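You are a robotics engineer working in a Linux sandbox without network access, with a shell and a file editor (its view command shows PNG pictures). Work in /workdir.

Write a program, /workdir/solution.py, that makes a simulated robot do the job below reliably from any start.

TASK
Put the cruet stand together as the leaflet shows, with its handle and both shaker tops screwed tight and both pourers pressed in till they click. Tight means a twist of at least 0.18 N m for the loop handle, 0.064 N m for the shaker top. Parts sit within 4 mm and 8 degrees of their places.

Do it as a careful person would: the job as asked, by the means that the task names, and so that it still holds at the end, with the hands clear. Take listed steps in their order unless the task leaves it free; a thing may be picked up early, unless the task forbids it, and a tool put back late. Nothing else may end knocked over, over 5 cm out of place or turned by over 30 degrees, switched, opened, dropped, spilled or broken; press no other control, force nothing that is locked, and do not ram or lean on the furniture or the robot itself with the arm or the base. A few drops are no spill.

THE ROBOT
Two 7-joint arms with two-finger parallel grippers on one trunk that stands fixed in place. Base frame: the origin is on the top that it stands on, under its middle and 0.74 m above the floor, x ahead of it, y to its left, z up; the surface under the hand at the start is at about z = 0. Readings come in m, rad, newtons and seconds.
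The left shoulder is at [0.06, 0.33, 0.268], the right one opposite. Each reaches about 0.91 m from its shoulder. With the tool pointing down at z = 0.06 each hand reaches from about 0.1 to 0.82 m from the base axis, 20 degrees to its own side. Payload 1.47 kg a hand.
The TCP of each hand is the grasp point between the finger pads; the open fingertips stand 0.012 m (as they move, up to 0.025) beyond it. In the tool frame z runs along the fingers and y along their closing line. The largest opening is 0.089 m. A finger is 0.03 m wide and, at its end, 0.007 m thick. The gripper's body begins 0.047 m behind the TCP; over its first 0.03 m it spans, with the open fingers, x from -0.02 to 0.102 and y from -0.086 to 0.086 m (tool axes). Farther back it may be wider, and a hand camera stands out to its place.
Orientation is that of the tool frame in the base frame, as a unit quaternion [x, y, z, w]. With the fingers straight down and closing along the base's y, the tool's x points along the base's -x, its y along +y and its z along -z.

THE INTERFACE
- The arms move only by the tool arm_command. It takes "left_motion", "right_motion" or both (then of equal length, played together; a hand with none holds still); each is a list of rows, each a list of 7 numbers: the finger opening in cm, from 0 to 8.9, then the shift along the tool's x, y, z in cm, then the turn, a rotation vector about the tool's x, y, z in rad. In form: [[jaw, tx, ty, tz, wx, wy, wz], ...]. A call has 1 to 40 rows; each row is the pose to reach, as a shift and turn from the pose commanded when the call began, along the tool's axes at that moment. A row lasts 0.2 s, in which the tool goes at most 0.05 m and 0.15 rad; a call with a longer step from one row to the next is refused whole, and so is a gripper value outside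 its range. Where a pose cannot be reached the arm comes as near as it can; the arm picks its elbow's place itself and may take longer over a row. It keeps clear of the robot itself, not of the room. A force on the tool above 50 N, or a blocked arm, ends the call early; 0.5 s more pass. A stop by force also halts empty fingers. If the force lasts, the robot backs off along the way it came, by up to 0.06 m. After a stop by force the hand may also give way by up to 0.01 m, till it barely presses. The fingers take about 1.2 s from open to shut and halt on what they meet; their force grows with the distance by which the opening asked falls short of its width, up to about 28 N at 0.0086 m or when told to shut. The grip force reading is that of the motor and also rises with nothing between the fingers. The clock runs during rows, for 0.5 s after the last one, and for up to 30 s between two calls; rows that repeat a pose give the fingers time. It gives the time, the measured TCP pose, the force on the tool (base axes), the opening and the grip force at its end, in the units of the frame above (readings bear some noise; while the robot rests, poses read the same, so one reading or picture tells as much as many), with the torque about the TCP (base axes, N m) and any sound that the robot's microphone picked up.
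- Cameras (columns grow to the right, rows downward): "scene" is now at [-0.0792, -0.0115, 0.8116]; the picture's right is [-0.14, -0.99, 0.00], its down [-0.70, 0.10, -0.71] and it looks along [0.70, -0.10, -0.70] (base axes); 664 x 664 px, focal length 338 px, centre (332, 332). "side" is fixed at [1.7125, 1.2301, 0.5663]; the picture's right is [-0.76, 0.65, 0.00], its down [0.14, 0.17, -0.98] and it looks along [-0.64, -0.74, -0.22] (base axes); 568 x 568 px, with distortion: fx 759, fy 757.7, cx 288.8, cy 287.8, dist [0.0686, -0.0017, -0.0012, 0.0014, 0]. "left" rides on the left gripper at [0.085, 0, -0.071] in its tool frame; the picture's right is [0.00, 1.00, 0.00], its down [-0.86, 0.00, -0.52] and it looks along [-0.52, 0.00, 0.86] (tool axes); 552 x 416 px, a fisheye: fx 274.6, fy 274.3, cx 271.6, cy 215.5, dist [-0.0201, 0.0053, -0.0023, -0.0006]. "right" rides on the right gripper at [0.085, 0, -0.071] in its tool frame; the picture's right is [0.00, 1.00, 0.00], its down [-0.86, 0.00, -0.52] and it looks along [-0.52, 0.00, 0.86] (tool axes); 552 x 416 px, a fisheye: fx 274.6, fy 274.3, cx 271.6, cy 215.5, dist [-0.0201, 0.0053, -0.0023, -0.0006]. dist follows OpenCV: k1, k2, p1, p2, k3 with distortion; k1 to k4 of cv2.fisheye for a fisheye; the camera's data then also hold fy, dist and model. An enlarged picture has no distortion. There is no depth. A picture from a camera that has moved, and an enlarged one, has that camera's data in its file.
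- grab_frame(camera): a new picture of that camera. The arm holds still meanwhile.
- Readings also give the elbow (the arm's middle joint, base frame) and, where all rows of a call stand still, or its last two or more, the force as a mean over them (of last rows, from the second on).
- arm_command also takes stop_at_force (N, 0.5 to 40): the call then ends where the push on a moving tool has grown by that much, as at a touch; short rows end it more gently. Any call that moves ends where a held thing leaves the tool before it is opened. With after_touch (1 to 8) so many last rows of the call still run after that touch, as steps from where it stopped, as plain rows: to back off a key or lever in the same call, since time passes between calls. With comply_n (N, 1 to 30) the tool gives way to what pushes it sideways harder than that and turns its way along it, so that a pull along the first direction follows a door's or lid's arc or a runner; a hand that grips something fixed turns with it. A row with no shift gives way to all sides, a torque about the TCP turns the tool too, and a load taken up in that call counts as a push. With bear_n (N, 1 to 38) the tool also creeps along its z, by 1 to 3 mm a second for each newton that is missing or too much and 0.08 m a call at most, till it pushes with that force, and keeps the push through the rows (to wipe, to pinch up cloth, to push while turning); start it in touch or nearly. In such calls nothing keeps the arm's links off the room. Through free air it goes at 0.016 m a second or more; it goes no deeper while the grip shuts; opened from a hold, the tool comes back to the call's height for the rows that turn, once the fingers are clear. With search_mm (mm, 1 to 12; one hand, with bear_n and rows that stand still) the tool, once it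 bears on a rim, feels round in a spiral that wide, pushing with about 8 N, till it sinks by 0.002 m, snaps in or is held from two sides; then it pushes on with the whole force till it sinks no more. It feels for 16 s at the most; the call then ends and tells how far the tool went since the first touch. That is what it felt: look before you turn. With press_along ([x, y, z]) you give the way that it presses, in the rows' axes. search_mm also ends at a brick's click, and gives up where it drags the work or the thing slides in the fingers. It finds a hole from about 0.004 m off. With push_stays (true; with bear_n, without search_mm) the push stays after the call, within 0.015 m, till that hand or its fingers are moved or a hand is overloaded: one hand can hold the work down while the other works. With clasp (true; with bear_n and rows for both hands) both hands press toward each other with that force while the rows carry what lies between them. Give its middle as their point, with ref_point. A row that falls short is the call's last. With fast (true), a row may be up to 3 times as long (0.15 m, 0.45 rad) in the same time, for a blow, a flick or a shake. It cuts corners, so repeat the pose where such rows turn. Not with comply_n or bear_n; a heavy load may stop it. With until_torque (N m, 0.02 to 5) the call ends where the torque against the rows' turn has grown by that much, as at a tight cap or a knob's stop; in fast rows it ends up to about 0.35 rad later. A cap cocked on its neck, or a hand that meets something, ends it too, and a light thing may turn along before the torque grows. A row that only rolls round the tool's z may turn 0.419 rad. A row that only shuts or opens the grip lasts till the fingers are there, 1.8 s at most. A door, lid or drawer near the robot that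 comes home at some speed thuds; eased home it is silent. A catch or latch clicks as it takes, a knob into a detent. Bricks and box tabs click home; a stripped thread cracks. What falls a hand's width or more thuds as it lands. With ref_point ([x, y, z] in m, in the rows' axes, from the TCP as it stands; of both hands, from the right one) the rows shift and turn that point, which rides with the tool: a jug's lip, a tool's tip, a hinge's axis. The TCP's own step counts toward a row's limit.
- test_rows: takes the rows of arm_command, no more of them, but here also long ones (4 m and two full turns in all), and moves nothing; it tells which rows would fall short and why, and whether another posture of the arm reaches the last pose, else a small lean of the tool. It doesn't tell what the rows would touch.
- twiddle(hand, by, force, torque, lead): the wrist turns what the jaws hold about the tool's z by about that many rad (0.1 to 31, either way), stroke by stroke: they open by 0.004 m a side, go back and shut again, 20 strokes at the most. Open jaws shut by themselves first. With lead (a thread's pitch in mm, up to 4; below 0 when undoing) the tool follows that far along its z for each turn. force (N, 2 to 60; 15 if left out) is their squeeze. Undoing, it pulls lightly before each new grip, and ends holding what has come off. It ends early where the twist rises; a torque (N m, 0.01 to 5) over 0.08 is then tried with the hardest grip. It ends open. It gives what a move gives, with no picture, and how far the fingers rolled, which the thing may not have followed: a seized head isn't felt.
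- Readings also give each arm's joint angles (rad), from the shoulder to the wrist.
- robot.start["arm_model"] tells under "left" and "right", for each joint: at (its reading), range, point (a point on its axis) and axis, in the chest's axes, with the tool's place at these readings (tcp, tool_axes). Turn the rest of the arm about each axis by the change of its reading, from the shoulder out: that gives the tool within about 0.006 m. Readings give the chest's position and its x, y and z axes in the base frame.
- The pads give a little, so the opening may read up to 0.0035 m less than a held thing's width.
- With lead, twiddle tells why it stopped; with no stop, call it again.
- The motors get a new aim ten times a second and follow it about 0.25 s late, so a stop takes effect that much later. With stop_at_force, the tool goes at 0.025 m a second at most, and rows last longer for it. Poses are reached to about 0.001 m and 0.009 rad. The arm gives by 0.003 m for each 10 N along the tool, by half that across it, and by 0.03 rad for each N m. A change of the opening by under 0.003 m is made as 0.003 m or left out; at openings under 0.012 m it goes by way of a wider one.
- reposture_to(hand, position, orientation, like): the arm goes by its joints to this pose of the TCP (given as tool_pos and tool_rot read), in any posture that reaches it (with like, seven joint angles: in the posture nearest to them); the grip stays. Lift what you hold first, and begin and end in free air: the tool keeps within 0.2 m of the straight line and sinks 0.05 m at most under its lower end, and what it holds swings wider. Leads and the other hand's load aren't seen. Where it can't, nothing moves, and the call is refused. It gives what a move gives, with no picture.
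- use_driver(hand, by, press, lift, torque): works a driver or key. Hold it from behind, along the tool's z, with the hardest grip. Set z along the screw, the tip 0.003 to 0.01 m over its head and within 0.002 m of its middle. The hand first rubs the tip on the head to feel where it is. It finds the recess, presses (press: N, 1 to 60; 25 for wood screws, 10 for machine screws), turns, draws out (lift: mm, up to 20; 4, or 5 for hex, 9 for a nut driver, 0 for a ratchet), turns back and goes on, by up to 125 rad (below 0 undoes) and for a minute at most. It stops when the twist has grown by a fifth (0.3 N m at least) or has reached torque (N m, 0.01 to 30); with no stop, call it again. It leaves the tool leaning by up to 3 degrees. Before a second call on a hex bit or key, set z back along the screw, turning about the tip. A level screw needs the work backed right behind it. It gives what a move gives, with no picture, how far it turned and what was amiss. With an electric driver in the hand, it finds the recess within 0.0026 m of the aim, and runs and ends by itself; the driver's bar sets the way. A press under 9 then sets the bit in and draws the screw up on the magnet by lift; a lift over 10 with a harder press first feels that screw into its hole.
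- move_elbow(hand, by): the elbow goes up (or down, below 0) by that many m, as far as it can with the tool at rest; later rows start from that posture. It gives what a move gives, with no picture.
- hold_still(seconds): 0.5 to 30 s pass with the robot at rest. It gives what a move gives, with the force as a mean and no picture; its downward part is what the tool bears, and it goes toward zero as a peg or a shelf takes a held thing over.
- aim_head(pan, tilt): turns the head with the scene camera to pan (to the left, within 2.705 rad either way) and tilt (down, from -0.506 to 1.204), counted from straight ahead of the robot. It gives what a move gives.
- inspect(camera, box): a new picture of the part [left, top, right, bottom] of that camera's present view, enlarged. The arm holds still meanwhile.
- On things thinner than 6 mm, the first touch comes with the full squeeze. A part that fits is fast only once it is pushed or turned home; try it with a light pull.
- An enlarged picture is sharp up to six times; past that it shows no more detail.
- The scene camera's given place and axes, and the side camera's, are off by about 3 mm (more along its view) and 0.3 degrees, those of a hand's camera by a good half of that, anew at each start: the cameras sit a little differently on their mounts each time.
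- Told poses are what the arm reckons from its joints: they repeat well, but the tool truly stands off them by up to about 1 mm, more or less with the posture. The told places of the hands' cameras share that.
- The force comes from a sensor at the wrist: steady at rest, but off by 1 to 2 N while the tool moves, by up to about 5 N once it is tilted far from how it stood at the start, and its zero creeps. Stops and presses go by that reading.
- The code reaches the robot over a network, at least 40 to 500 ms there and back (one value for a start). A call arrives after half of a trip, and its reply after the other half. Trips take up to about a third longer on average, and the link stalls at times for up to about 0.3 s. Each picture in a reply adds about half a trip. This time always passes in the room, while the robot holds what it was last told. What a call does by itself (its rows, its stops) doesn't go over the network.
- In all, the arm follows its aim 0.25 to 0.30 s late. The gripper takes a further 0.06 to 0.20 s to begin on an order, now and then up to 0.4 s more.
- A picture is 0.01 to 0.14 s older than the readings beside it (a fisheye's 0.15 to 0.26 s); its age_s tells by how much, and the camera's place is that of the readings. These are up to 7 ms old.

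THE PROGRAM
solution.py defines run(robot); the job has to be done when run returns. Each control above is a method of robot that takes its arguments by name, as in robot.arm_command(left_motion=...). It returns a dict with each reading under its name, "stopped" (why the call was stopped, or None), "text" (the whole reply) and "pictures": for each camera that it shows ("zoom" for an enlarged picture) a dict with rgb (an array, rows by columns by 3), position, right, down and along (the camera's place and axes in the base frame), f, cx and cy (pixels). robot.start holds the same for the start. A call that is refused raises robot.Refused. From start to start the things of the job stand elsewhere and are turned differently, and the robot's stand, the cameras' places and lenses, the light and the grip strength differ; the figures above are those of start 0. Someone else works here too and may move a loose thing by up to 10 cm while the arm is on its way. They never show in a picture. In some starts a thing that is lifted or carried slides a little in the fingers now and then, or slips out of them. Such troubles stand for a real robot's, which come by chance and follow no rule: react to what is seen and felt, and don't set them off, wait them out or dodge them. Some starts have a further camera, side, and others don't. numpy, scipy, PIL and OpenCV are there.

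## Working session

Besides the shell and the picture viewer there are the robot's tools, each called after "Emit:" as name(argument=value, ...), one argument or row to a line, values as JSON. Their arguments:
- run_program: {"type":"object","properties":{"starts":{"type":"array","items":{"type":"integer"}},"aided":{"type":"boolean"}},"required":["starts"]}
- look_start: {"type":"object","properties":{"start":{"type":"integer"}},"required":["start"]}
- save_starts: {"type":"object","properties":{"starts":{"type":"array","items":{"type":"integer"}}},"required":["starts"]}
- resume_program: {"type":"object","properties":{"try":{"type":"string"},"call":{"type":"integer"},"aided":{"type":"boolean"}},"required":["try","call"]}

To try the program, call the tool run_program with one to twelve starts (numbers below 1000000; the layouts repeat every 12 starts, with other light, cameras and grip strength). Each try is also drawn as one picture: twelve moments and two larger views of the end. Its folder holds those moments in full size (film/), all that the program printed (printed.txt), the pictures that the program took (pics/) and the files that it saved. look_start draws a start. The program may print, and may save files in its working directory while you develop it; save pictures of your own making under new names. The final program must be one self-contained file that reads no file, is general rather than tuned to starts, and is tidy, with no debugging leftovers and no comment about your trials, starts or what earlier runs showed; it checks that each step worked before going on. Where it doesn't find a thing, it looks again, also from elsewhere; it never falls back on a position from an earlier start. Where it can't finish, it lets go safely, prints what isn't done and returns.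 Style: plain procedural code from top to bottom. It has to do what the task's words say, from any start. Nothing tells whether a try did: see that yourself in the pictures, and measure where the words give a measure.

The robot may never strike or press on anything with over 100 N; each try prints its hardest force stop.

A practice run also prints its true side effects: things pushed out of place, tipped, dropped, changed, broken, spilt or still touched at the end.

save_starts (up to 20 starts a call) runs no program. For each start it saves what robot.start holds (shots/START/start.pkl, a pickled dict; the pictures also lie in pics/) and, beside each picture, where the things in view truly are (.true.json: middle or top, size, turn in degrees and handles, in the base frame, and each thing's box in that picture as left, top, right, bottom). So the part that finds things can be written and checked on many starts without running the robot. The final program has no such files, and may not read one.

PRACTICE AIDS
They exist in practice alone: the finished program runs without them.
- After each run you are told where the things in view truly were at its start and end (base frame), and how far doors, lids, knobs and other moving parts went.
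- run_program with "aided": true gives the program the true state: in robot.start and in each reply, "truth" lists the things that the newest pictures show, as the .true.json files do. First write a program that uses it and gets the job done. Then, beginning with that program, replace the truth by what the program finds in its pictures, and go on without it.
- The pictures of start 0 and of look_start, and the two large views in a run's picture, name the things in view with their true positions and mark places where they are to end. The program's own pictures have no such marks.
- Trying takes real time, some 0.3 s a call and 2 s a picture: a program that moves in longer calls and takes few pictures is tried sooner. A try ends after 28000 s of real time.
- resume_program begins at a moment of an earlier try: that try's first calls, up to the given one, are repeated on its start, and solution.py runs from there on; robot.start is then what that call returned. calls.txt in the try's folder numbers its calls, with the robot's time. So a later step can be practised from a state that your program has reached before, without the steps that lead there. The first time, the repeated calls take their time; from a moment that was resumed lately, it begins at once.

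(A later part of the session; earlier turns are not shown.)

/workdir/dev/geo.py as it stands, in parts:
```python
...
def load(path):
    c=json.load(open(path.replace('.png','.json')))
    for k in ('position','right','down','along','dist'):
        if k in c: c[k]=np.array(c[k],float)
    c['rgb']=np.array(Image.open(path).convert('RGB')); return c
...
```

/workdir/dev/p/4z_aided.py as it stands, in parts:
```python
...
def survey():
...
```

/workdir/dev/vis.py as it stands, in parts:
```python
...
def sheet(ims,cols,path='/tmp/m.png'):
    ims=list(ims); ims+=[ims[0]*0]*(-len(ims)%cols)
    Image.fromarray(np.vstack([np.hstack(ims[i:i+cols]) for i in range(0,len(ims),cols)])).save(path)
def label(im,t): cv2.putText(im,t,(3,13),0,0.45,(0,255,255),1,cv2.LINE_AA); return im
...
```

```bash
cd /workdir; cat dev/p/5_task.py dev/p/6_run.py; cat dev/p/4z_aided.py
```

```text
# ---------------------------------------------------------------- taking and setting down

# For each kind of thing: the height over its foot that the pads reach down to, its width there,
# the fingers' opening, and the pitches of the hand in the order of preference.
GRIP = {
    'dish': (50, 8, 40, [0]), 'carrier': (43, 18, 40, [0]), 'handle': (51, 8, 40, [0]),
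    'holder': (36, 28, 40, [30, -30, 20, -20]), 'shaker': (36, 32, 44, [30, -30, 20, -20]),
    'top': (2, 32, 44, [30, -30]), 'cruet': (98, 21, 34, [0]), 'pourer': (0, 24, 34, [45]),
}
# Holds on a lying pourer from straight above: width, opening, places along its axis, and depth under its axis.
POURER_HOLDS = [(24, 32, (18, 11, 25, 5, 31), 3), (6, 14, (43, 48), 3), (14, 20, (-4, -8), 2.5),
                (24, 34, (18,), -1.3), (5, 14, (54,), 1)]
AROUND = np.arange(0, 360, 10.0)


def grips(hand, name, pose, pitch):
    """The hand's poses that hold the thing, were it at this pose."""
    kind = shape(name)
    yaws = {'dish': pose[3] + AROUND[::9], 'carrier': pose[3] + AROUND[::9], 'handle': pose[3] + AROUND[::18]}.get(kind, AROUND)
    height = pose[2] + GRIP[kind][0] + (27.7 if pitch else 25)
    return within_wrist(hand, [[pose[0], pose[1], height, yaw, pitch] for yaw in yaws])


def best(hand, poses, opening, points):
    """The pose with the most room, and that room. Among roomy poses the wrist's middle is preferred."""
    gaps = merit(hand, poses, opening, points)
    i = np.argmax(np.minimum(gaps, 12) - np.abs(poses[:, 3] - middle_yaw(hand, poses)) / 100 - np.arange(len(poses)) / 1000)
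    return poses[i], gaps[i]


def hold(hand, name):
    """Notes that the hand holds the thing where both are now."""
    place, axes = measured(hand)
    pose = things[name]
    state['held'][hand] = name, axes.T @ (pose[:3] - place), axes.T @ turn(pose[3], pose[4])


def take(hand, name, options, sizes=None):
    """Looks at the thing from close by, and shuts the fingers on it at the best of options(pose)."""
    width, opening = sizes or GRIP[shape(name)][1:3]
    use(hand)
    for _ in range(5):
        grip, gap = best(hand, options(things[name]), opening, obstacles(name))
        print('   take',name,np.round(grip).tolist(),round(gap,1),opening)
        if gap < 0.5:
            raise RuntimeError(f'no way to take the {name}')
        state['jaw'][hand] = opening
        travel(hand, raised(grip, 60))
        look(hand, name)
        poses = options(things[name])
        near = poses[np.argmin(np.linalg.norm(poses - grip, axis=1))]
        if np.abs(near - grip).max() > 10:
            continue
        glide(hand, raised(near, 35))
        move(hand, near, step=6, stop_at_force=6)
        if actual(hand)[2] < near[2] + 2 and abs(set_jaws(hand, 0) - width) < 3:
            state['opening'] = opening
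            return hold(hand, name)
        set_jaws(hand, opening)
        glide(hand, raised(near, 60))
    raise RuntimeError(f'the {name} could not be taken')


def carrying_to(hand, pose, yaw, pitch):
    """The hand's pose, at this yaw and pitch, that brings the foot of what it holds to the place."""
    foot = tool_axes([0, 0, 0, yaw, pitch]) @ state['held'][hand][1]
    return np.array([*(np.asarray(pose)[:3] - foot), yaw, pitch])


def held_pose(hand):
    """The pose of what the hand holds."""
    _, place, axes = state['held'][hand]
    tcp, tool = measured(hand)
    axes = tool @ axes
    tilt = np.degrees(np.arccos(min(1, axes[2, 2])))
    toward = axes[:, 2] if tilt > 45 else axes[:, 0]
    return np.array([*(tcp + tool @ place), np.degrees(np.arctan2(toward[1], toward[0])), tilt * (tilt > 45)])


def release(hand):
    """Opens the fingers, notes where the thing is left and lifts the hand off it."""
    things[state['held'][hand][0]] = held_pose(hand)
    set_jaws(hand, state['opening'])
    state['held'][hand] = None
    glide(hand, raised(actual(hand), 60), step=15)


def seat(hand, goal, entry):
    """Lowers what the hand holds to the goal. It meets its seat entry mm higher, and feels for it if it has to."""
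    glide(hand, raised(goal, entry + 6))
    move(hand, raised(goal, -3), step=3, stop_at_force=5)
    return actual(hand)[2] - goal[2]


def ring_pose(name):
    return np.array([*placed(np.array([*RINGS[name][:2], 0]), things['carrier']), 0, 0])


# ---------------------------------------------------------------- the stand as a whole

def on_stand():
    return [n for n, p in things.items() if np.linalg.norm(p[:2] - things['dish'][:2]) < 75]


def turn_things(by):
    axis = things['dish'][:3] * [1, 1, 0]
    for name in on_stand():
        pose = things[name]
        things[name] = np.array([*(turn(by, 0) @ (pose[:3] - axis) + axis), pose[3] + by, pose[4]])


def turn_stand(hand, by):
    """Lifts the stand just off the table by its handle, and turns it."""
    def options(pose):
        poses = grips(hand, 'handle', pose, 0)
        return poses[[np.argmin(np.abs(poses[:, 3] + by / 2 - middle_yaw(hand, pose)))]]
    take(hand, 'handle', options)
    start = state['pose'][hand]
    move(hand, raised(start, 9), step=3)
    move(hand, raised(start, 9) + [0, 0, 0, by, 0], swing=6)
    move(hand, raised(start, -3) + [0, 0, 0, by, 0], step=2)
    turn_things(by)
    release(hand)
    look(hand, 'dish', *[n for n in on_stand() if n != 'dish'])


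def present(hand, rate, enough):
    """Turns the stand, if need be, till rate() finds enough room for the work at hand."""
    rates, kept = [], dict(things)
    for by in sorted(range(-160, 181, 20), key=abs):
        turn_things(by)
        rates.append((min(rate(), enough), -abs(by), by))
        things.update(kept)
        if rates[-1][0] >= enough:
            break
    by = max(rates)[2]
    print('   present',[(round(r[0]),r[2]) for r in rates])
    for part in range(int(np.ceil(abs(by) / 120))):
        turn_stand(hand, by / np.ceil(abs(by) / 120))


# ---------------------------------------------------------------- the steps

def nearer_hand(name):
    return min(HANDS, key=lambda hand: np.linalg.norm(things[name][:2] - shoulder(hand)[:2]))


def place_dish():
    hand = nearer_hand('dish')
    points = obstacles('dish')
    tree = cKDTree(points[points[:, 2] < 30, :2])
    spots = np.array([[x, y] for x in range(470, 561, 10) for y in range(-200, 201, 10)], float)
    cost = np.linalg.norm(spots - [500, 10], axis=1) + 10 * np.maximum(0, 112 - tree.query(spots)[0])
    spot = spots[np.argmin(cost)]
    take(hand, 'dish', lambda pose: grips(hand, 'dish', pose, 0))
    goal = carrying_to(hand, [*spot, 0], state['pose'][hand][3] + wrap(10 - things['dish'][3], 90), 0)
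    glide(hand, raised(state['pose'][hand], 10), step=10)
    glide(hand, raised(goal, 10), step=20)
    seat(hand, goal, 0)
    release(hand)
    look(hand, 'dish')
    for hand in (hand, HANDS[hand == 'left']):
        calibrate(hand)


def calibrate(hand):
    use(hand)
    for yaw in middle_yaw(hand, things['dish']) + np.array([-110, 0, 110]):
        travel(hand, [*things['dish'][:2], 150, yaw, 0])
        look(hand, 'dish')


def fit_carrier():
    hand = nearer_hand('carrier')
    facing = 190 + wrap(things['dish'][3] - 190, 90)
    def options(pose):
        poses = grips(hand, 'carrier', pose, 0)
        ends = poses[:, 3] + wrap(facing - pose[3])
        return poses[np.abs(ends - middle_yaw(hand, things['dish'])) < 140]
    take(hand, 'carrier', options)
    yaw = state['pose'][hand][3] + wrap(facing - things['carrier'][3])
    travel(hand, carrying_to(hand, raised(things['dish'], 115), yaw, 0))
    look(hand, 'dish')
    yaw += wrap(things['dish'][3] - facing, 90)
    print('   seat', seat(hand, carrying_to(hand, raised(things['dish'], DISH_FLOOR), yaw, 0), 82))
    release(hand)
    look(hand, 'dish', 'carrier')


def fit_handle():
    hand = nearer_hand('handle')
    take(hand, 'handle', lambda pose: grips(hand, 'handle', pose, 0))
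    middle = middle_yaw(hand, things['dish'])
    yaw = middle + wrap(things['carrier'][3] + 20 - middle, 180)
    travel(hand, carrying_to(hand, raised(things['dish'], 115), yaw, 0))
    look(hand, 'dish', 'carrier')
    goal = carrying_to(hand, raised(things['dish'], 78), yaw, 0)
    rest, free = reading(hand, 'ft_force'), reading(hand, 'ft_torque')[2]
    print('   seat', seat(hand, goal, 10))
    for stroke in range(12):
        move(hand, raised(goal, -2))
        goal[2:4] = goal[2] - (goal[3] - middle + 90) / 360, middle - 90
        if move(hand, raised(goal, -2), until_torque=0.1):
            break
        move(hand, goal)
        set_jaws(hand, 68)
        goal[3] = middle + 90
        glide(hand, goal, swing=23)
        set_jaws(hand, 0)
    push(hand, [0, 0, 5], rest)
    for _ in range(15):
        send(hand, state['pose'][hand] - [0, 0, 0, 3, 0])
        twist = reading(hand, 'ft_torque')[2] - free
        if twist > (0.5 if 4 < wrap(state['pose'][hand][3] - things['carrier'][3], 180) < 20 else 0.28):
            break
    print('   TWIST',stroke,twist)
    set_jaws(hand, 14)
    release(hand)
    look(hand, 'dish', 'carrier', 'handle')


def plan_setting(hand, name, pose, but=()):
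    """The hand's pose that sets the thing at the pose, at a pitch at which it can be taken too, and the room."""
    _, _, opening, pitches = GRIP[shape(name)]
    plans = []
    for pitch in pitches:
        goal, gap = best(hand, grips(hand, name, pose, pitch), opening, obstacles(name, *but))
        if gap > 0:
            gap = min(gap, best(hand, grips(hand, name, things[name], pitch), opening, obstacles(name))[1])
        plans.append((min(gap, 5), -len(plans), goal))
        if gap >= 5:
            break
    gap, _, goal = max(plans)
    return goal, gap


def fill_ring(name):
    hand = nearer_hand(name)
    present(hand, lambda: plan_setting(hand, name, ring_pose(name), ['carrier'])[1], 4)
    goal, _ = plan_setting(hand, name, ring_pose(name), ['carrier'])
    take(hand, name, lambda pose: grips(hand, name, pose, goal[4]))
    travel(hand, carrying_to(hand, raised(ring_pose(name), 55), *goal[3:]))
    look(hand, 'dish', 'carrier')
    print('   seat', seat(hand, carrying_to(hand, ring_pose(name), *goal[3:]), 32))
    release(hand)
    look(hand, name)


def stroke_range(hand, name, shaker):
    """The widest run of poses, counter-clockwise, through which the hand can turn a top on the shaker."""
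    runs = [[]]
    for pitch in GRIP['top'][3]:
        poses = grips(hand, name, raised(things[shaker], 52), pitch)
        poses = poses[np.argsort(poses[:, 3])]
        runs.append([])
        for pose, gap in zip(poses, merit(hand, poses, 40, obstacles(name, shaker), lift=14)):
            runs[-1].append(pose) if gap > 2.5 else runs.append([])
    return max(runs, key=len)


def fit_top(name, shaker):
    hand = nearer_hand(name)
    present(hand, lambda: len(stroke_range(hand, name, shaker)), 9)
    run = np.array(stroke_range(hand, name, shaker))
    first, span, pitch = run[-1, 3], run[-1, 3] - run[0, 3], run[0, 4]
    entry, gap = best(hand, run, 44, obstacles(name, shaker))
    print('   stroke',first,span,pitch,entry[3],gap)
    take(hand, name, lambda pose: grips(hand, name, pose, pitch))
    travel(hand, carrying_to(hand, raised(things[shaker], 85), entry[3], pitch) + [*(22 * heading(entry[3])), 0, 0] * np.array(pitch > 0))
    look(hand, shaker)
    goal = carrying_to(hand, raised(things[shaker], 56), entry[3], pitch)
    glide(hand, raised(goal, 25))
    rest = reading(hand, 'ft_force')
    print('   seat', seat(hand, goal, 6))
    turned = 0
    while turned < 1300:
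        move(hand, raised(state['pose'][hand], -8))
        stopped = move(hand, [*state['pose'][hand][:3], first - span, pitch], until_torque=0.09)
        turned += goal[3] - actual(hand)[3]
        if not stopped:
            move(hand, raised(state['pose'][hand], 8))
        set_jaws(hand, 40)
        goal = np.array([*things[shaker][:2], things[shaker][2] + 88 - min(6, turned / 130), first, pitch])
        glide(hand, goal)
        set_jaws(hand, 0)
        if stopped and turned > 600:
            break
    print('   TOP',turned,stopped)
    push(hand, [0, 0, 13], rest)
    move(hand, [*state['pose'][hand][:3], min(entry[3], first - 30), pitch], swing=4)
    move(hand, raised(actual(hand), -1))
    set_jaws(hand, 40)
    glide(hand, [*goal[:3], entry[3], pitch])
    release(hand)
    look(hand, name, shaker)


def pourer_grip(hand, pose):
    """The hand's pose that holds a lying pourer by its collar, the wrist leaning toward the spout."""
    collar = placed(np.array([0, 0, 18.0]), pose)
    return within_wrist(hand, [[*(collar + 14 * heading(pose[3]) + [0, 0, 17.2]), pose[3], 45]])


def pourer_settings(hand, cruet):
    """The hand's poses that hold a pourer upright in the cruet's neck."""
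    return within_wrist(hand, [[*(things[cruet][:3] + [0, 0, 132] - 17.2 * heading(yaw)), yaw, -45] for yaw in AROUND])


def relay(hand, name):
    """Lays a pourer down again in the open, so that the hand can lean toward its spout."""
    def options(pose, places, depth):
        return within_wrist(hand, [[*(placed(np.array([0, 0, along]), pose) + [0, 0, 24.3 - depth]), pose[3] + flip, 0]
                                   for along in places for flip in (0, 180)])
    gaps = [min(2.5, best(hand, options(things[name], *where), opening, obstacles(name))[1]) for _, opening, *where in POURER_HOLDS]
    print('   relay',np.round(gaps,1))
    width, opening, *where = POURER_HOLDS[np.argmax(gaps)]
    take(hand, name, lambda pose: options(pose, *where), (width, opening))
    spots = np.array([placed(np.array([x, y, 0.0]), state['tray']) for x in range(-90, 91, 15) for y in range(-120, 121, 15)])
    free = cKDTree(obstacles(name)[:, :2]).query(spots[:, :2])[0]
    spot = spots[np.argmax(np.minimum(free, 70) - np.linalg.norm(spots[:, :2] - [500, 250], axis=1) / 30)]
    toward = middle_yaw(hand, spot) - 90
    yaw = within_wrist(hand, [*spot, state['pose'][hand][3] + toward - things[name][3], 0])[3]
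    goal = carrying_to(hand, spot + [0, 0, 12] - 18 * heading(toward), yaw, 0)
    travel(hand, raised(goal, 30))
    print('   seat', seat(hand, goal, 6))
    release(hand)
    look(hand, name)


def fit_pourer(name, cruet):
    hand = nearer_hand(name)
    if best(hand, pourer_grip(hand, things[name]), 34, obstacles(name))[1] < 3 or things[name][4] < 87:
        relay(hand, name)
    present(hand, lambda: best(hand, pourer_settings(hand, cruet), 34, obstacles(name, cruet))[1], 8)
    goal, _ = best(hand, pourer_settings(hand, cruet), 34, obstacles(name, cruet))
    take(hand, name, lambda pose: pourer_grip(hand, pose))
    travel(hand, carrying_to(hand, raised(things[cruet], 130), *goal[3:]))
    look(hand, cruet)
    print('   seat', seat(hand, carrying_to(hand, raised(things[cruet], 98), *goal[3:]), 12))
    look(hand, name, cruet)
    release(hand)
    look(hand, name, cruet)
    poses = within_wrist(hand, [[*things[name][:2], things[cruet][2] + 124 + 25, yaw, 0] for yaw in AROUND])
    goal, gap = best(hand, poses, 12, obstacles(name, cruet))
    print('   press',goal.round(),gap)
    state['jaw'][hand] = 12
    travel(hand, raised(goal, 55))
    look(hand, name, cruet)
    goal[:2] = things[name][:2]
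    glide(hand, raised(goal, 20))
    rest = reading(hand, 'ft_force')
    move(hand, raised(goal, -8), step=3, stop_at_force=4)
    for newtons in (10, 17, 24, 31, 38):
        push(hand, [0, 0, newtons], rest)
    move(hand, raised(actual(hand), 10))
    glide(hand, raised(goal, 55))
    look(hand, name, cruet)


def run(robot):
    begin(robot)
    survey()
    place_dish()
    fit_carrier()
    fit_handle()
    for name in ('holder', 'pepper', 'salt'):
        fill_ring(name)
    fit_top('top 1', 'salt')
    fit_top('top 2', 'pepper')
    for name in ('oil', 'vinegar'):
        fill_ring(name)
    fit_pourer('pourer 1', 'vinegar')
    fit_pourer('pourer 2', 'oil')
    for hand in HANDS:
        park(hand)


import sys
NAMES={'cruet stand dish':'dish','ring carrier':'carrier','oil cruet':'oil','vinegar cruet':'vinegar','salt shaker':'salt','pepper shaker':'pepper','toothpick holder':'holder','loop handle':'handle','pourer':'pourer','shaker top':'top'}
_call=call
VERB=[1]
def call(control,**args):
    r=_call(control,**args)
    if control=='arm_command':
        h='left' if 'left_motion' in args else 'right'
        import re
        extra=[l for l in r['text'].split('\n') if not re.match(r'(time|left|right|chest|head)',l)]
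        if VERB[0] or extra:
            f=sys._getframe(1); names=[]
            while f and len(names)<3:
                if f.f_code.co_name not in('send','move','glide'): names.append(f.f_code.co_name)
                f=f.f_back
            print(f"{r['time']:.0f} {'<'.join(names[:2])} {h[0]} {np.round(wrapyaw(actual(h)),1).tolist()} F{r[h+'_ft_force']} T{r[h+'_ft_torque'][2]} w{r[h+'_gripper_width']*1000:.1f} g{r[h+'_gripper_force']:.0f}",*[e[:200] for e in extra])
    return r
def true_poses(truth):
    out=[]
    for t in truth:
        n=NAMES.get(t['name'])
        if not n: continue
        c=np.array(t['centre'])*1000; L=t['size'][2]*1000
        p=np.array([*(c-turn(t['yaw'],t['tilt'])@[0,0,L/2]),t['yaw'],t['tilt']])
        if t['tilt']<10: p=np.array([c[0],c[1],t['foot_top_z'][0]*1000,t['yaw'],t['tilt']*1e-3])
        if n=='carrier': p[:3]+=turn(t['yaw'],0)@[0,8.55,0]
        out.append((n,p,c))
    return out
def centre(name): return placed(np.array([0,0,27. if 'pourer' in name else 9]),things[name])
def snap(hand,P,size):
    p,R=measured(hand); d=(P-p)@R-[85,0,-71]; x,y,z=d[1],d@[-0.856,0,-0.517],d@[-0.517,0,0.856]
    rr=np.hypot(x,y); th=np.arctan2(rr,z); u,v=271.6+274.6*th*x/rr,215.5+274.6*th*y/rr
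    half=min(207,274.6*np.arctan(size/np.linalg.norm(d))); u=np.clip(u,half,552-half); v=np.clip(v,half,416-half)
    return call('inspect',camera=hand,box=[int(u-half),int(v-half),int(u+half),int(v+half)])
KEPT=[]
def keep(pic,hand,names,truth):
    import pickle
    KEPT.append(dict(pic={k:(cv2.imencode('.png',v)[1] if k=='rgb' else v) for k,v in pic.items()},hand=hand,names=names,truth=truth,things={k:v.copy() for k,v in things.items()},held=state['held'][hand],tool=measured(hand),width=reading(hand,'gripper_width')*1000,time=state['reply']['time']))
    pickle.dump(KEPT[-1],open(f'k{len(KEPT):03d}.pkl','wb'))
def look(hand,*names):
    r=snap(hand,centre(names[0])+[0,0,20],110 if names[0] in('dish','carrier') else 55)
    truth=r['truth']+call('grab_frame',camera='scene')['truth']
    keep(r['pictures']['zoom'],hand,names,truth)
    T=true_poses(truth)
    if state['held'][hand]:
        name,place,axes=state['held'][hand]; tcp,tool=measured(hand); foot=tcp+tool@place; ax=(tool@axes)[:,2]
        c=[t for t in T if t[0]==name.split()[0]]
        if c:
            n,p,cc=min(c,key=lambda t:np.linalg.norm(t[1][:3]-foot)); L=np.linalg.norm(cc-p[:3])
            if n=='carrier': print('   INHAND',name,np.round(p[:3]-foot,1).tolist(),'tilt',p[4])
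            else: print('   INHAND',name,np.round(cc-(foot+ax*L),1).tolist(),'tilt',p[4],round(np.degrees(np.arccos(min(1,ax[2])))))
    for name in names:
        c=[t for t in T if t[0]==name.split()[0]]
        if not c: print('   not seen',name); continue
        n,p,cc=min(c,key=lambda t:np.linalg.norm(t[2]-centre(name)))
        if n=='pourer' and p[4]>45: p=pourer_dir([prepare(r['pictures']['zoom'])],p,cc)
        things[name]=p; print('   LOOK',name,np.round(p,1).tolist())
    return True
def survey():
    truth=list(state['robot'].start['truth'])
    fixed['trunk']=np.array([[310-u*0.53,y,u] for u in range(0,266,15) for y in range(-480,330,15)])
    for h in HANDS:
        park(h); r=call('grab_frame',camera=h); truth+=r['truth']; keep(r['pictures'][h],h,'survey',r['truth'])
        for y in (480,270,60):
            r=snap(h,np.array([530,y*(1 if h=='left' else -1),20.]),190); keep(r['pictures']['zoom'],h,'survey',r['truth'])
            if h=='left': VIEWS.append(prepare(r['pictures']['zoom']))
    survey_from(truth)
def survey_from(truth):
    for n,p,c in true_poses(truth):
        if n in('top','pourer'):
            if any(k.startswith(n) and np.linalg.norm(centre(k)-c)<15 for k in things): continue
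            if n=='pourer' and p[4]>45 and VIEWS: p=pourer_dir(VIEWS,p,c)
            n+=' 2' if n+' 1' in things else ' 1'
        things.setdefault(n,p)
    for t in truth:
        if 'tray' in t['name']:
            c=np.array(t['centre'])*1000; k=np.array([(-1,-1),(1,-1),(1,1),(-1,1),(-1,-1)])
            edge=np.vstack([line([*a*h,0],[*b*h,0],4) for a,b in zip(k,k[1:]) for h in ((132.5,162.5),(127.5,157.5))])
            fixed[t['name']]=placed(edge,[c[0],c[1],2*c[2],t['yaw'],0])
            if t['name'][0]=='r':
                state['tray']=np.array([c[0],c[1],4,t['yaw'],0])
                for i,y in enumerate((20,100)): things[f'socket {i}']=np.array([*placed(np.array([75.,y,0]),state['tray']),0,0])
                fixed['trunk']=np.array([[c[0]-205-u*0.53,y,u] for u in range(0,266,15) for y in range(-480,330,15)])
        if 't-shirt' in t['name']:
            c=np.array(t['centre'])*1000; fixed['cloth']=np.vstack([circle(r,z,c[0]+20,c[1],8) for r,z in((110,10),(105,40),(90,70),(70,100),(40,130))])

def wrapyaw(p): p[3]=wrap(p[3]); return p
def resume_survey():
    survey_from(list(call('grab_frame',camera='scene')['truth'])+call('grab_frame',camera='left')['truth']+call('grab_frame',camera='right')['truth'])
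VIEWS=[]
def pourer_dir(views,p,c):
    P=np.array([[*(c+[dx,dy,0]-turn(y,p[4])@[0,0,27]),y,p[4]] for y in range(0,360,4) for dx in (-3,-1.5,0,1.5,3) for dy in (-3,-1.5,0,1.5,3)])
    sc=np.array([match(v,edges('pourer'),P,1) for v in views]); v=views[np.argmax(sc.max(1))]
    q,s=climb(lambda P,sl:match(v,edges('pourer'),P,sl),P[np.argmax(sc.max(0))],np.eye(5)[[0,1,3]],1,0.2)
    return np.array([*(c-turn(q[3],p[4])@[0,0,27]),q[3],p[4]])
```

Emit:
run_program(
  starts=[12,13,14,15,16,17],
  aided=true,
)

```text
start 12: the program ran to its end; ended at 55 s after 44 calls; force stops 0; side effects: none; picture: runs/027_start12/film.png
truly, at the start (base frame, m): cruet stand dish middle [0.567, -0.19, 0.044], turned -154.0 degrees; ring carrier middle [0.497, -0.463, 0.038], turned 78.0 degrees; oil cruet middle [0.66, -0.442, 0.059], turned 78.0 degrees; vinegar cruet middle [0.447, 0.105, 0.059], turned 90.0 degrees; salt shaker middle [0.547, 0.105, 0.035], turned 90.0 degrees; pepper shaker middle [0.643, -0.52, 0.035], turned 78.0 degrees; toothpick holder middle [0.637, 0.1, 0.038], turned 90.0 degrees; loop handle middle [0.568, -0.581, 0.052], turned 78.0 degrees; pourer middle [0.484, 0.172, 0.016], turned -130.0 degrees; pourer middle [0.447, 0.282, 0.016], turned -134.0 degrees; shaker top middle [0.542, 0.334, 0.009], turned -163.0 degrees; shaker top middle [0.647, 0.332, 0.009], turned 12.0 degrees; cruet leaflet middle [0.222, -0.08, 0.133], turned 88.0 degrees; right cruet tray middle [0.547, 0.175, 0.008], turned 90.0 degrees; left cruet tray middle [0.546, -0.494, 0.01], turned 78.0 degrees
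truly, at the end (base frame, m): cruet stand dish middle [0.567, -0.19, 0.044], turned -154.0 degrees; ring carrier middle [0.497, -0.463, 0.038], turned 78.0 degrees; oil cruet middle [0.66, -0.442, 0.059], turned 78.0 degrees; vinegar cruet middle [0.447, 0.105, 0.059], turned 90.0 degrees; salt shaker middle [0.547, 0.105, 0.035], turned 90.0 degrees; pepper shaker middle [0.643, -0.52, 0.035], turned 78.0 degrees; toothpick holder middle [0.637, 0.1, 0.038], turned 90.0 degrees; loop handle middle [0.568, -0.581, 0.052], turned 78.0 degrees; pourer middle [0.484, 0.172, 0.016], turned -130.0 degrees; pourer middle [0.447, 0.282, 0.016], turned -134.0 degrees; shaker top middle [0.542, 0.334, 0.009], turned -163.0 degrees; shaker top middle [0.647, 0.332, 0.009], turned 12.0 degrees; red staff t-shirt middle [0.512, 0.487, 0.044], its own corners (two of the hem, then the upper outer ends) [[0.521, 0.393, 0.005], [0.493, 0.497, 0.002], [0.642, 0.406, 0.012], [0.453, 0.417, 0.001]], the middle of its top edge [0.545, 0.598, 0.005], 12% lying open; left cruet tray middle [0.546, -0.494, 0.01], turned 78.0 degrees

start 13: the program ran to its end; ended at 37 s after 44 calls; force stops 0; side effects: none; picture: runs/027_start13/film.png
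truly, at the start (base frame, m): cruet stand dish middle [0.516, 0.138, 0.044], turned 177.0 degrees; ring carrier middle [0.425, -0.17, 0.038], turned 99.0 degrees; oil cruet middle [0.569, -0.092, 0.059], turned 99.0 degrees; vinegar cruet middle [0.411, 0.349, 0.059], turned 90.0 degrees; salt shaker middle [0.511, 0.349, 0.035], turned 90.0 degrees; pepper shaker middle [0.581, -0.171, 0.035], turned 99.0 degrees; toothpick holder middle [0.601, 0.344, 0.038], turned 90.0 degrees; loop handle middle [0.533, -0.254, 0.052], turned 99.0 degrees; pourer middle [0.417, 0.42, 0.016], turned 71.0 degrees; pourer middle [0.605, 0.579, 0.012], turned 175.0 degrees; shaker top middle [0.495, 0.446, 0.013], turned 137.0 degrees; shaker top middle [0.565, 0.394, 0.013], turned 75.0 degrees; cruet leaflet middle [0.169, 0.005, 0.133], turned 89.0 degrees; left cruet tray middle [0.482, -0.181, 0.01], turned 99.0 degrees; right cruet tray middle [0.511, 0.419, 0.008], turned 90.0 degrees
truly, at the end (base frame, m): cruet stand dish middle [0.516, 0.138, 0.044], turned 177.0 degrees; ring carrier middle [0.425, -0.17, 0.038], turned 99.0 degrees; oil cruet middle [0.569, -0.092, 0.059], turned 99.0 degrees; vinegar cruet middle [0.411, 0.349, 0.059], turned 90.0 degrees; salt shaker middle [0.511, 0.349, 0.035], turned 90.0 degrees; pepper shaker middle [0.581, -0.171, 0.035], turned 99.0 degrees; toothpick holder middle [0.601, 0.344, 0.038], turned 90.0 degrees; loop handle middle [0.533, -0.254, 0.052], turned 99.0 degrees; pourer middle [0.417, 0.42, 0.016], turned 71.0 degrees; pourer middle [0.605, 0.579, 0.012], turned 175.0 degrees; shaker top middle [0.495, 0.446, 0.013], turned 137.0 degrees; shaker top middle [0.565, 0.394, 0.013], turned 75.0 degrees; right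 cruet tray middle [0.511, 0.419, 0.008], turned 90.0 degrees; red staff t-shirt middle [0.462, 0.737, 0.044], its own corners (two of the hem, then the upper outer ends) [[0.471, 0.643, 0.005], [0.443, 0.747, 0.002], [0.592, 0.656, 0.012], [0.403, 0.667, 0.001]], the middle of its top edge [0.495, 0.848, 0.005], 12% lying open

start 14: the program ran to its end; ended at 55 s after 44 calls; force stops 0; side effects: none; picture: runs/027_start14/film.png
truly, at the start (base frame, m): cruet stand dish middle [0.638, -0.126, 0.044], turned -172.0 degrees; ring carrier middle [0.466, -0.446, 0.038], turned 86.0 degrees; oil cruet middle [0.624, -0.401, 0.059], turned 86.0 degrees; vinegar cruet middle [0.447, 0.105, 0.059], turned 90.0 degrees; salt shaker middle [0.547, 0.105, 0.035], turned 90.0 degrees; pepper shaker middle [0.619, -0.481, 0.035], turned 86.0 degrees; toothpick holder middle [0.637, 0.1, 0.038], turned 90.0 degrees; loop handle middle [0.554, -0.552, 0.052], turned 86.0 degrees; pourer middle [0.598, 0.222, 0.016], turned -60.0 degrees; pourer middle [0.594, 0.294, 0.017], turned -76.0 degrees; shaker top middle [0.491, 0.182, 0.013], turned -74.0 degrees; shaker top middle [0.505, 0.341, 0.009], turned 60.0 degrees; cruet leaflet middle [0.223, -0.061, 0.133], turned 90.0 degrees; right cruet tray middle [0.547, 0.175, 0.008], turned 90.0 degrees; left cruet tray middle [0.519, -0.469, 0.01], turned 86.0 degrees
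truly, at the end (base frame, m): cruet stand dish middle [0.638, -0.126, 0.044], turned -172.0 degrees; ring carrier middle [0.466, -0.446, 0.038], turned 86.0 degrees; oil cruet middle [0.624, -0.401, 0.059], turned 86.0 degrees; vinegar cruet middle [0.447, 0.105, 0.059], turned 90.0 degrees; salt shaker middle [0.547, 0.105, 0.035], turned 90.0 degrees; pepper shaker middle [0.619, -0.481, 0.035], turned 86.0 degrees; toothpick holder middle [0.637, 0.1, 0.038], turned 90.0 degrees; loop handle middle [0.554, -0.552, 0.052], turned 86.0 degrees; pourer middle [0.598, 0.222, 0.016], turned -60.0 degrees; pourer middle [0.594, 0.294, 0.017], turned -76.0 degrees; shaker top middle [0.491, 0.182, 0.013], turned -74.0 degrees; shaker top middle [0.505, 0.341, 0.009], turned 60.0 degrees; red staff t-shirt middle [0.513, 0.487, 0.044], its own corners (two of the hem, then the upper outer ends) [[0.521, 0.392, 0.005], [0.494, 0.497, 0.002], [0.642, 0.406, 0.012], [0.453, 0.417, 0.001]], the middle of its top edge [0.545, 0.597, 0.005], 12% lying open; left cruet tray middle [0.519, -0.469, 0.01], turned 86.0 degrees

start 15: the program ran to its end; ended at 37 s after 44 calls; force stops 0; side effects: none; picture: runs/027_start15/film.png
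truly, at the start (base frame, m): cruet stand dish middle [0.522, -0.132, 0.044], turned 4.0 degrees; ring carrier middle [0.448, -0.5, 0.038], turned 91.0 degrees; oil cruet middle [0.601, -0.443, 0.059], turned 91.0 degrees; vinegar cruet middle [0.447, 0.105, 0.059], turned 90.0 degrees; salt shaker middle [0.547, 0.105, 0.035], turned 90.0 degrees; pepper shaker middle [0.602, -0.523, 0.035], turned 91.0 degrees; toothpick holder middle [0.637, 0.1, 0.038], turned 90.0 degrees; loop handle middle [0.543, -0.599, 0.052], turned 91.0 degrees; pourer middle [0.543, 0.19, 0.016], turned -87.0 degrees; pourer middle [0.451, 0.175, 0.016], turned 150.0 degrees; shaker top middle [0.599, 0.204, 0.013], turned -80.0 degrees; shaker top middle [0.484, 0.338, 0.009], turned -84.0 degrees; cruet leaflet middle [0.227, -0.126, 0.133], turned 88.0 degrees; right cruet tray middle [0.547, 0.175, 0.008], turned 90.0 degrees; red staff t-shirt middle [0.513, 0.487, 0.044], its own corners (two of the hem, then the upper outer ends) [[0.521, 0.392, 0.005], [0.494, 0.497, 0.002], [0.642, 0.406, 0.012], [0.453, 0.417, 0.001]], the middle of its top edge [0.545, 0.597, 0.005], 12% lying open
truly, at the end (base frame, m): cruet stand dish middle [0.522, -0.132, 0.044], turned 4.0 degrees; ring carrier middle [0.448, -0.5, 0.038], turned 91.0 degrees; oil cruet middle [0.601, -0.443, 0.059], turned 91.0 degrees; vinegar cruet middle [0.447, 0.105, 0.059], turned 90.0 degrees; salt shaker middle [0.547, 0.105, 0.035], turned 90.0 degrees; pepper shaker middle [0.602, -0.523, 0.035], turned 91.0 degrees; toothpick holder middle [0.637, 0.1, 0.038], turned 90.0 degrees; loop handle middle [0.543, -0.599, 0.052], turned 91.0 degrees; pourer middle [0.543, 0.19, 0.016], turned -87.0 degrees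; pourer middle [0.451, 0.175, 0.016], turned 150.0 degrees; shaker top middle [0.599, 0.204, 0.013], turned -80.0 degrees; shaker top middle [0.484, 0.338, 0.009], turned -84.0 degrees; red staff t-shirt middle [0.513, 0.487, 0.044], its own corners (two of the hem, then the upper outer ends) [[0.521, 0.392, 0.005], [0.494, 0.497, 0.002], [0.642, 0.406, 0.012], [0.453, 0.417, 0.001]], the middle of its top edge [0.545, 0.597, 0.005], 12% lying open; left cruet tray middle [0.502, -0.519, 0.01], turned 91.0 degrees

start 16: the program ran to its end; ended at 37 s after 44 calls; force stops 0; side effects: none; picture: runs/027_start16/film.png
truly, at the start (base frame, m): cruet stand dish middle [0.627, -0.085, 0.044], turned -78.0 degrees; ring carrier middle [0.467, -0.416, 0.038], turned 93.0 degrees; oil cruet middle [0.619, -0.354, 0.059], turned 93.0 degrees; vinegar cruet middle [0.447, 0.105, 0.059], turned 90.0 degrees; salt shaker middle [0.547, 0.105, 0.035], turned 90.0 degrees; pepper shaker middle [0.622, -0.434, 0.035], turned 93.0 degrees; toothpick holder middle [0.637, 0.1, 0.038], turned 90.0 degrees; loop handle middle [0.566, -0.511, 0.052], turned 93.0 degrees; pourer middle [0.485, 0.283, 0.016], turned -39.0 degrees; pourer middle [0.657, 0.176, 0.016], turned 58.0 degrees; shaker top middle [0.592, 0.344, 0.009], turned -152.0 degrees; shaker top middle [0.556, 0.157, 0.013], turned -49.0 degrees; cruet leaflet middle [0.219, -0.264, 0.133], turned 91.0 degrees; right cruet tray middle [0.547, 0.175, 0.008], turned 90.0 degrees; left cruet tray middle [0.522, -0.434, 0.01], turned 93.0 degrees
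truly, at the end (base frame, m): cruet stand dish middle [0.627, -0.085, 0.044], turned -78.0 degrees; ring carrier middle [0.467, -0.416, 0.038], turned 93.0 degrees; oil cruet middle [0.619, -0.354, 0.059], turned 93.0 degrees; vinegar cruet middle [0.447, 0.105, 0.059], turned 90.0 degrees; salt shaker middle [0.547, 0.105, 0.035], turned 90.0 degrees; pepper shaker middle [0.622, -0.434, 0.035], turned 93.0 degrees; toothpick holder middle [0.637, 0.1, 0.038], turned 90.0 degrees; loop handle middle [0.566, -0.511, 0.052], turned 93.0 degrees; pourer middle [0.485, 0.283, 0.016], turned -39.0 degrees; pourer middle [0.657, 0.176, 0.016], turned 58.0 degrees; shaker top middle [0.592, 0.344, 0.009], turned -152.0 degrees; shaker top middle [0.556, 0.157, 0.013], turned -49.0 degrees; red staff t-shirt middle [0.513, 0.487, 0.044], its own corners (two of the hem, then the upper outer ends) [[0.521, 0.392, 0.005], [0.494, 0.497, 0.002], [0.642, 0.406, 0.012], [0.453, 0.417, 0.001]], the middle of its top edge [0.545, 0.597, 0.005], 12% lying open; left cruet tray middle [0.522, -0.434, 0.01], turned 93.0 degrees; cruet leaflet middle [0.219, -0.264, 0.133], turned 91.0 degrees

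start 17: the program ran to its end; ended at 40 s after 43 calls; force stops 0; side effects: none; picture: runs/027_start17/film.png
truly, at the start (base frame, m): cruet stand dish middle [0.586, -0.139, 0.044], turned 12.0 degrees; ring carrier middle [0.47, -0.462, 0.038], turned 98.0 degrees; oil cruet middle [0.616, -0.387, 0.059], turned 98.0 degrees; vinegar cruet middle [0.468, 0.095, 0.059], turned 96.0 degrees; salt shaker middle [0.567, 0.106, 0.035], turned 96.0 degrees; pepper shaker middle [0.627, -0.466, 0.035], turned 98.0 degrees; toothpick holder middle [0.657, 0.111, 0.038], turned 96.0 degrees; loop handle middle [0.577, -0.548, 0.052], turned 98.0 degrees; pourer middle [0.673, 0.288, 0.016], turned -13.0 degrees; pourer middle [0.584, 0.257, 0.016], turned -43.0 degrees; shaker top middle [0.468, 0.194, 0.013], turned 83.0 degrees; shaker top middle [0.56, 0.185, 0.013], turned 75.0 degrees; cruet leaflet middle [0.223, -0.038, 0.133], turned 86.0 degrees; right cruet tray middle [0.56, 0.176, 0.008], turned 96.0 degrees
truly, at the end (base frame, m): cruet stand dish middle [0.586, -0.139, 0.044], turned 12.0 degrees; ring carrier middle [0.47, -0.462, 0.038], turned 98.0 degrees; oil cruet middle [0.616, -0.387, 0.059], turned 98.0 degrees; vinegar cruet middle [0.468, 0.095, 0.059], turned 96.0 degrees; salt shaker middle [0.567, 0.106, 0.035], turned 96.0 degrees; pepper shaker middle [0.627, -0.466, 0.035], turned 98.0 degrees; toothpick holder middle [0.657, 0.111, 0.038], turned 96.0 degrees; loop handle middle [0.577, -0.548, 0.052], turned 98.0 degrees; pourer middle [0.673, 0.288, 0.016], turned -13.0 degrees; pourer middle [0.584, 0.257, 0.016], turned -43.0 degrees; shaker top middle [0.468, 0.194, 0.013], turned 83.0 degrees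; shaker top middle [0.56, 0.185, 0.013], turned 75.0 degrees; red staff t-shirt middle [0.513, 0.487, 0.044], its own corners (two of the hem, then the upper outer ends) [[0.521, 0.392, 0.005], [0.494, 0.497, 0.002], [0.642, 0.406, 0.012], [0.453, 0.417, 0.001]], the middle of its top edge [0.545, 0.597, 0.005], 12% lying open; left cruet tray middle [0.527, -0.474, 0.01], turned 98.0 degrees
```

```bash
cd /workdir; cat dev/vis.py; cat runs/027_start12/log.txt; cat runs/027_start13/log.txt | cut -c1-200 | grep -v "^left_\|^right_\|^chest\|^head"; cat runs/027_start12/calls.txt | cut -c1-150 | head -50
```

```text
import pickle,types,numpy as np,json,glob,cv2,time,sys
from PIL import Image
np.set_printoptions(precision=2,suppress=True,linewidth=220)
import os
for f in os.environ.get('PARTS','1_head 2_arm 3_move 4_see').split(): exec(compile(open(f'/workdir/dev/p/{f}.py').read(),f,'exec'))
def loadpic(path):
    c=json.load(open(path.replace('.png','.json'))); c['rgb']=np.array(Image.open(path).convert('RGB')); return c
def loadk(path):
    k=pickle.load(open(path,'rb')); k['pic']['rgb']=cv2.imdecode(k['pic']['rgb'],1); return k
def draw(view,items,size=400,crop=None,gain=1.3,margin=1.25):
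    pts=[outline(view,m,np.array([p],float)) for m,p in items]
    U=np.concatenate([o[0][0][o[3][0]>0] for o in pts]); V=np.concatenate([o[1][0][o[3][0]>0] for o in pts])
    if crop is None and len(U): crop=((U.min()+U.max())/2,(V.min()+V.max())/2,max(np.ptp(U),np.ptp(V))*margin/2+3)
    if crop is None: crop=(view['cx'],view['cy'],view['cx'])
    k=size/2/crop[2]; M=np.array([[k,0,size/2-k*crop[0]],[0,k,size/2-k*crop[1]]])
    im=np.clip(cv2.warpAffine(view['rgb'],M,(size,size),flags=cv2.INTER_CUBIC)*gain,0,255).astype(np.uint8)
    for u,v in zip(U,V): cv2.circle(im,(int(16*(k*u+M[0,2])),int(16*(k*v+M[1,2]))),16,(255,0,255),-1,cv2.LINE_AA,4)
    return im
def sheet(ims,cols,path='/tmp/m.png'):
    ims=list(ims); ims+=[ims[0]*0]*(-len(ims)%cols)
    Image.fromarray(np.vstack([np.hstack(ims[i:i+cols]) for i in range(0,len(ims),cols)])).save(path)
def label(im,t): cv2.putText(im,t,(3,13),0,0.45,(0,255,255),1,cv2.LINE_AA); return im
NAMES={'cruet stand dish':'dish','ring carrier':'carrier','oil cruet':'oil','vinegar cruet':'vinegar','salt shaker':'salt','pepper shaker':'pepper','toothpick holder':'holder','loop handle':'handle','pourer':'pourer','shaker top':'top'}
def true_poses(truth):
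    out=[]
    for t in truth:
        n=NAMES.get(t['name'])
        if not n: continue
        c=np.array(t['centre'])*1000; L=t['size'][2]*1000
        p=np.array([*(c-turn(t['yaw'],t['tilt'])@[0,0,L/2]),t['yaw'],t['tilt']])
        if t['tilt']<10: p=np.array([c[0],c[1],t['foot_top_z'][0]*1000,t['yaw'],0])
        if n=='handle' and t['tilt']<10: p[3]+=90
        if n=='carrier': p[:3]+=turn(t['yaw'],0)@[0,8.55,0]
        if not any(n==m and np.linalg.norm(c-d)<12 for m,_,d in out): out.append((n,p,c))
    return out
left (array([-0.00930933, -0.36139451, -0.32894826,  2.13676648, -0.03344337,
        1.10019948, -0.32119575]), np.float64(100.0)) [-0.031 -0.354 -0.311  2.133 -0.023  1.105 -0.328]
right (array([ 0.06304348, -0.37132947, -0.38764155,  2.13689431, -0.06346576,
        1.10129163, -0.29627218]), np.float64(100.0)) [ 0.038 -0.365 -0.367  2.133 -0.051  1.103 -0.309]
[-0.031 -0.354 -0.311  2.133 -0.023  1.105 -0.328] [0.0049 0.344  0.5601]
time: 16.8
left_tool_pos: [0.4702, 0.4803, 0.3399]
left_tool_rot: [0.992, 0.001, 0.129, 0.001]
left_ft_force: [0.0, 0.1, -0.1]
left_ft_torque: [-0.01, -0.02, 0.0]
left_gripper_width: 0.0889
left_gripper_force: 0.0
left_joint angles: [-0.031, -0.354, -0.311, 2.133, -0.023, 1.105, -0.328]
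left_elbow: [0.0049, 0.344, 0.5601]
left hand out of reach, approached as far as the arm can: row 1
right_tool_pos: [0.4702, -0.4797, 0.34]
right_tool_rot: [0.991, 0.003, 0.13, 0.001]
right_ft_force: [-0.1, 0.5, 0.1]
right_ft_torque: [-0.06, -0.02, -0.03]
right_gripper_width: 0.0889
right_gripper_force: 0.0
right_joint angles: [0.038, -0.367, -0.367, 2.135, -0.052, 1.101, -0.309]
right_elbow: [0.002, -0.351, 0.5591]
chest position: [0.0002, -0.0002, 0.268]
chest axes: [[1.0, 0.0, 0.0], [0.0, 1.0, 0.0], [0.0, 0.0, 1.0]]
head pan, tilt: [-0.171, 0.89]
[ 0.038 -0.367 -0.367  2.135 -0.052  1.101 -0.309] [ 0.002  -0.351   0.5591]
time: 18.0
left_tool_pos: [0.4702, 0.4803, 0.3399]
left_tool_rot: [0.992, 0.001, 0.129, 0.001]
left_ft_force: [-0.1, 0.2, -0.1]
left_ft_torque: [-0.02, -0.02, 0.0]
left_gripper_width: 0.0889
left_gripper_force: 0.0
left_joint angles: [-0.031, -0.354, -0.311, 2.133, -0.023, 1.105, -0.328]
left_elbow: [0.0049, 0.344, 0.5601]
right_tool_pos: [0.4702, -0.4797, 0.34]
right_tool_rot: [0.991, 0.003, 0.13, 0.001]
right_ft_force: [-0.2, 0.6, -0.2]
right_ft_torque: [-0.08, -0.04, -0.02]
right_gripper_width: 0.0889
right_gripper_force: 0.0
right_joint angles: [0.038, -0.367, -0.367, 2.135, -0.052, 1.101, -0.309]
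right_elbow: [0.002, -0.351, 0.5591]
right hand out of reach, approached as far as the arm can: row 1
chest position: [0.0002, -0.0002, 0.268]
chest axes: [[1.0, 0.0, 0.0], [0.0, 1.0, 0.0], [0.0, 0.0, 1.0]]
head pan, tilt: [-0.171, 0.89]
366.3507415420698 311.25421665183353 191.208 (664, 664, 3)
left (array([ 0.18378735, -0.22675439,  0.34797361,  2.01538901, -0.06127058,
        1.11418099,  0.55308338]), np.float64(100.0)) [ 0.18  -0.223  0.353  2.011 -0.059  1.117  0.553]
left (array([ 0.07424421, -0.43714364,  0.02981152,  2.22139053, -0.01565415,
        1.09683762,  0.108261  ]), np.float64(100.0)) [ 0.072 -0.435  0.031  2.22  -0.01   1.1    0.106]
left (array([-0.04041899, -0.35783711, -0.30309236,  2.13684202, -0.02093699,
        1.09990089, -0.33120786]), np.float64(100.0)) [-0.044 -0.361 -0.302  2.142 -0.017  1.094 -0.337]
right (array([ 0.25479139, -0.22056485,  0.28607449,  2.01421386, -0.08004331,
        1.11526254,  0.56831208]), np.float64(100.0)) [ 0.239 -0.218  0.3    2.011 -0.079  1.117  0.571]
right (array([ 0.13007779, -0.43658154, -0.01456339,  2.22097281, -0.04051548,
        1.09733765,  0.12973334]), np.float64(100.0)) [ 0.166 -0.436 -0.045  2.222 -0.058  1.096  0.145]
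right (array([ 0.06052378, -0.37096066, -0.38557353,  2.13690805, -0.06239702,
        1.1012328 , -0.29712761]), np.float64(100.0)) [ 0.049 -0.37  -0.375  2.138 -0.058  1.098 -0.297]
left (array([-0.32090594, -0.33917874, -0.06607403,  2.13519282,  0.08465823,
        1.10299413, -0.41480631]), np.float64(100.0)) [-0.237 -0.339 -0.136  2.133  0.054  1.103 -0.389]
right (array([-0.00406616, -0.36123853, -0.33229268,  2.13560073, -0.03513331,
        1.10057892, -0.31877016]), np.float64(100.0)) [-0.042 -0.356 -0.304  2.135 -0.019  1.105 -0.333]
[-0.237 -0.34  -0.136  2.133  0.054  1.103 -0.391] [0.011  0.3252 0.5618]
time: 14.3
left hand out of reach, approached as far as the arm can: row 1
[-0.042 -0.356 -0.304  2.135 -0.019  1.105 -0.333] [ 0.004  -0.3432  0.5598]
time: 15.2
right hand out of reach, approached as far as the arm can: row 1
360.73058263142497 315.48132323697524 158.72 (664, 664, 3)
left (array([ 0.10839716, -0.23225577,  0.41479273,  2.01369697, -0.0412481 ,
        1.11361367,  0.53796292]), np.float64(100.0)) [ 0.12  -0.234  0.405  2.016 -0.042  1.112  0.538]
left (array([ 0.01941908, -0.43731206,  0.07507957,  2.21996906,  0.00903731,
        1.09686901,  0.08865829]), np.float64(100.0)) [ 0.019 -0.438  0.075  2.222  0.009  1.096  0.091]
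left (array([-9.41058415e-02, -3.51931273e-01, -2.57428073e-01,  2.13594553e+00,
        3.04425980e-04,  1.09984333e+00, -3.47289131e-01]), np.float64(100.0)) [-0.094 -0.353 -0.258  2.136  0.     1.1   -0.346]
right (array([ 0.17312935, -0.22614784,  0.35796692,  2.01341559, -0.05897691,
        1.11453493,  0.55164865]), np.float64(100.0)) [ 0.204 -0.223  0.333  2.014 -0.068  1.115  0.56 ]
right (array([ 0.09600128, -0.4357423 ,  0.01291258,  2.21973536, -0.02528882,
        1.09731853,  0.11699107]), np.float64(100.0)) [ 0.093 -0.438  0.016  2.222 -0.024  1.098  0.115]
right (array([-0.01793043, -0.35959231, -0.3207869 ,  2.13563836, -0.02952993,
        1.10042037, -0.32325448]), np.float64(100.0)) [-0.023 -0.36  -0.318  2.135 -0.028  1.103 -0.325]
1 6.8 s arm_command
2 8.4 s move_elbow
3 15.6 s arm_command
4 16.8 s move_elbow
5 18.0 s move_elbow
6 19.6 s aim_head
7 19.9 s grab_frame
8 20.5 s inspect
9 23.8 s arm_command
10 24.2 s inspect
11 24.7 s inspect
12 25.3 s inspect
13 25.9 s inspect
14 26.5 s inspect
15 29.0 s arm_command
16 29.4 s inspect
17 30.0 s inspect
18 30.6 s inspect
19 31.2 s inspect
20 31.7 s inspect
21 34.3 s arm_command
22 34.7 s inspect
23 35.2 s inspect
24 35.8 s inspect
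25 36.3 s inspect
26 36.9 s inspect
27 40.9 s arm_command
28 41.3 s inspect
29 41.9 s inspect
30 42.5 s inspect
31 43.0 s inspect
32 43.5 s inspect
33 46.1 s arm_command
34 46.5 s inspect
35 47.0 s inspect
36 47.6 s inspect
37 48.1 s inspect
38 48.7 s inspect
39 52.1 s arm_command
40 52.4 s inspect
41 53.0 s inspect
42 53.5 s inspect
43 54.1 s inspect
44 54.6 s inspect
```

```bash
cd /workdir; cat > /tmp/sv.py <<'EOF'
import os
os.environ.setdefault('PARTS','1_head 2_arm 3_move 4_see 5_find')
exec(open('/workdir/dev/vis.py').read())
def load_survey(path):
    S=pickle.load(open(path,'rb'))
    for s in S: s['pic']['rgb']=cv2.imdecode(s['pic']['rgb'],1)
    return S
EOF
cat > /tmp/a.py <<'EOF'
exec(open('/tmp/sv.py').read())
S=load_survey('runs/027_start13/survey.pkl')
for s in S: print(s['tag'],s['pic']['rgb'].shape,round(s['pic']['f']),end='; ')
ims=[label(cv2.resize(s['pic']['rgb'],(300,300),interpolation=cv2.INTER_AREA),str(s['tag'])) for s in S[2:]]
sheet(ims,5)
EOF
python3 /tmp/a.py
```

```text
scene (664, 664, 3) 256; scenezoom (664, 664, 3) 534; ('left', 100, -100, -125) (552, 552, 3) 763; ('left', 100, -100, 125) (552, 552, 3) 759; ('left', 100, 100, -125) (552, 552, 3) 539; ('left', 100, 100, 125) (552, 552, 3) 533; ('left', 100, 0, 0) (552, 552, 3) 332; ('left', 290, -100, -125) (552, 552, 3) 761; ('left', 290, -100, 125) (552, 552, 3) 761; ('left', 290, 100, -125) (552, 552, 3) 535; ('left', 290, 100, 125) (552, 552, 3) 535; ('left', 290, 0, 0) (552, 552, 3) 331; ('left', 480, -100, -125) (552, 552, 3) 761; ('left', 480, -100, 125) (552, 552, 3) 761; ('left', 480, 100, -125) (552, 552, 3) 535; ('left', 480, 100, 125) (552, 552, 3) 535; ('left', 480, 0, 0) (552, 552, 3) 331; ('right', 100, -100, -125) (552, 552, 3) 761; ('right', 100, -100, 125) (552, 552, 3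) 761; ('right', 100, 100, -125) (552, 552, 3) 535; ('right', 100, 100, 125) (552, 552, 3) 535; ('right', 100, 0, 0) (552, 552, 3) 331; ('right', 290, -100, -125) (552, 552, 3) 763; ('right', 290, -100, 125) (552, 552, 3) 759; ('right', 290, 100, -125) (552, 552, 3) 537; ('right', 290, 100, 125) (552, 552, 3) 535; ('right', 290, 0, 0) (552, 552, 3) 332; ('right', 480, -100, -125) (552, 552, 3) 767; ('right', 480, -100, 125) (552, 552, 3) 765; ('right', 480, 100, -125) (552, 552, 3) 537; ('right', 480, 100, 125) (552, 552, 3) 535; ('right', 480, 0, 0) (552, 552, 3) 332; 
```

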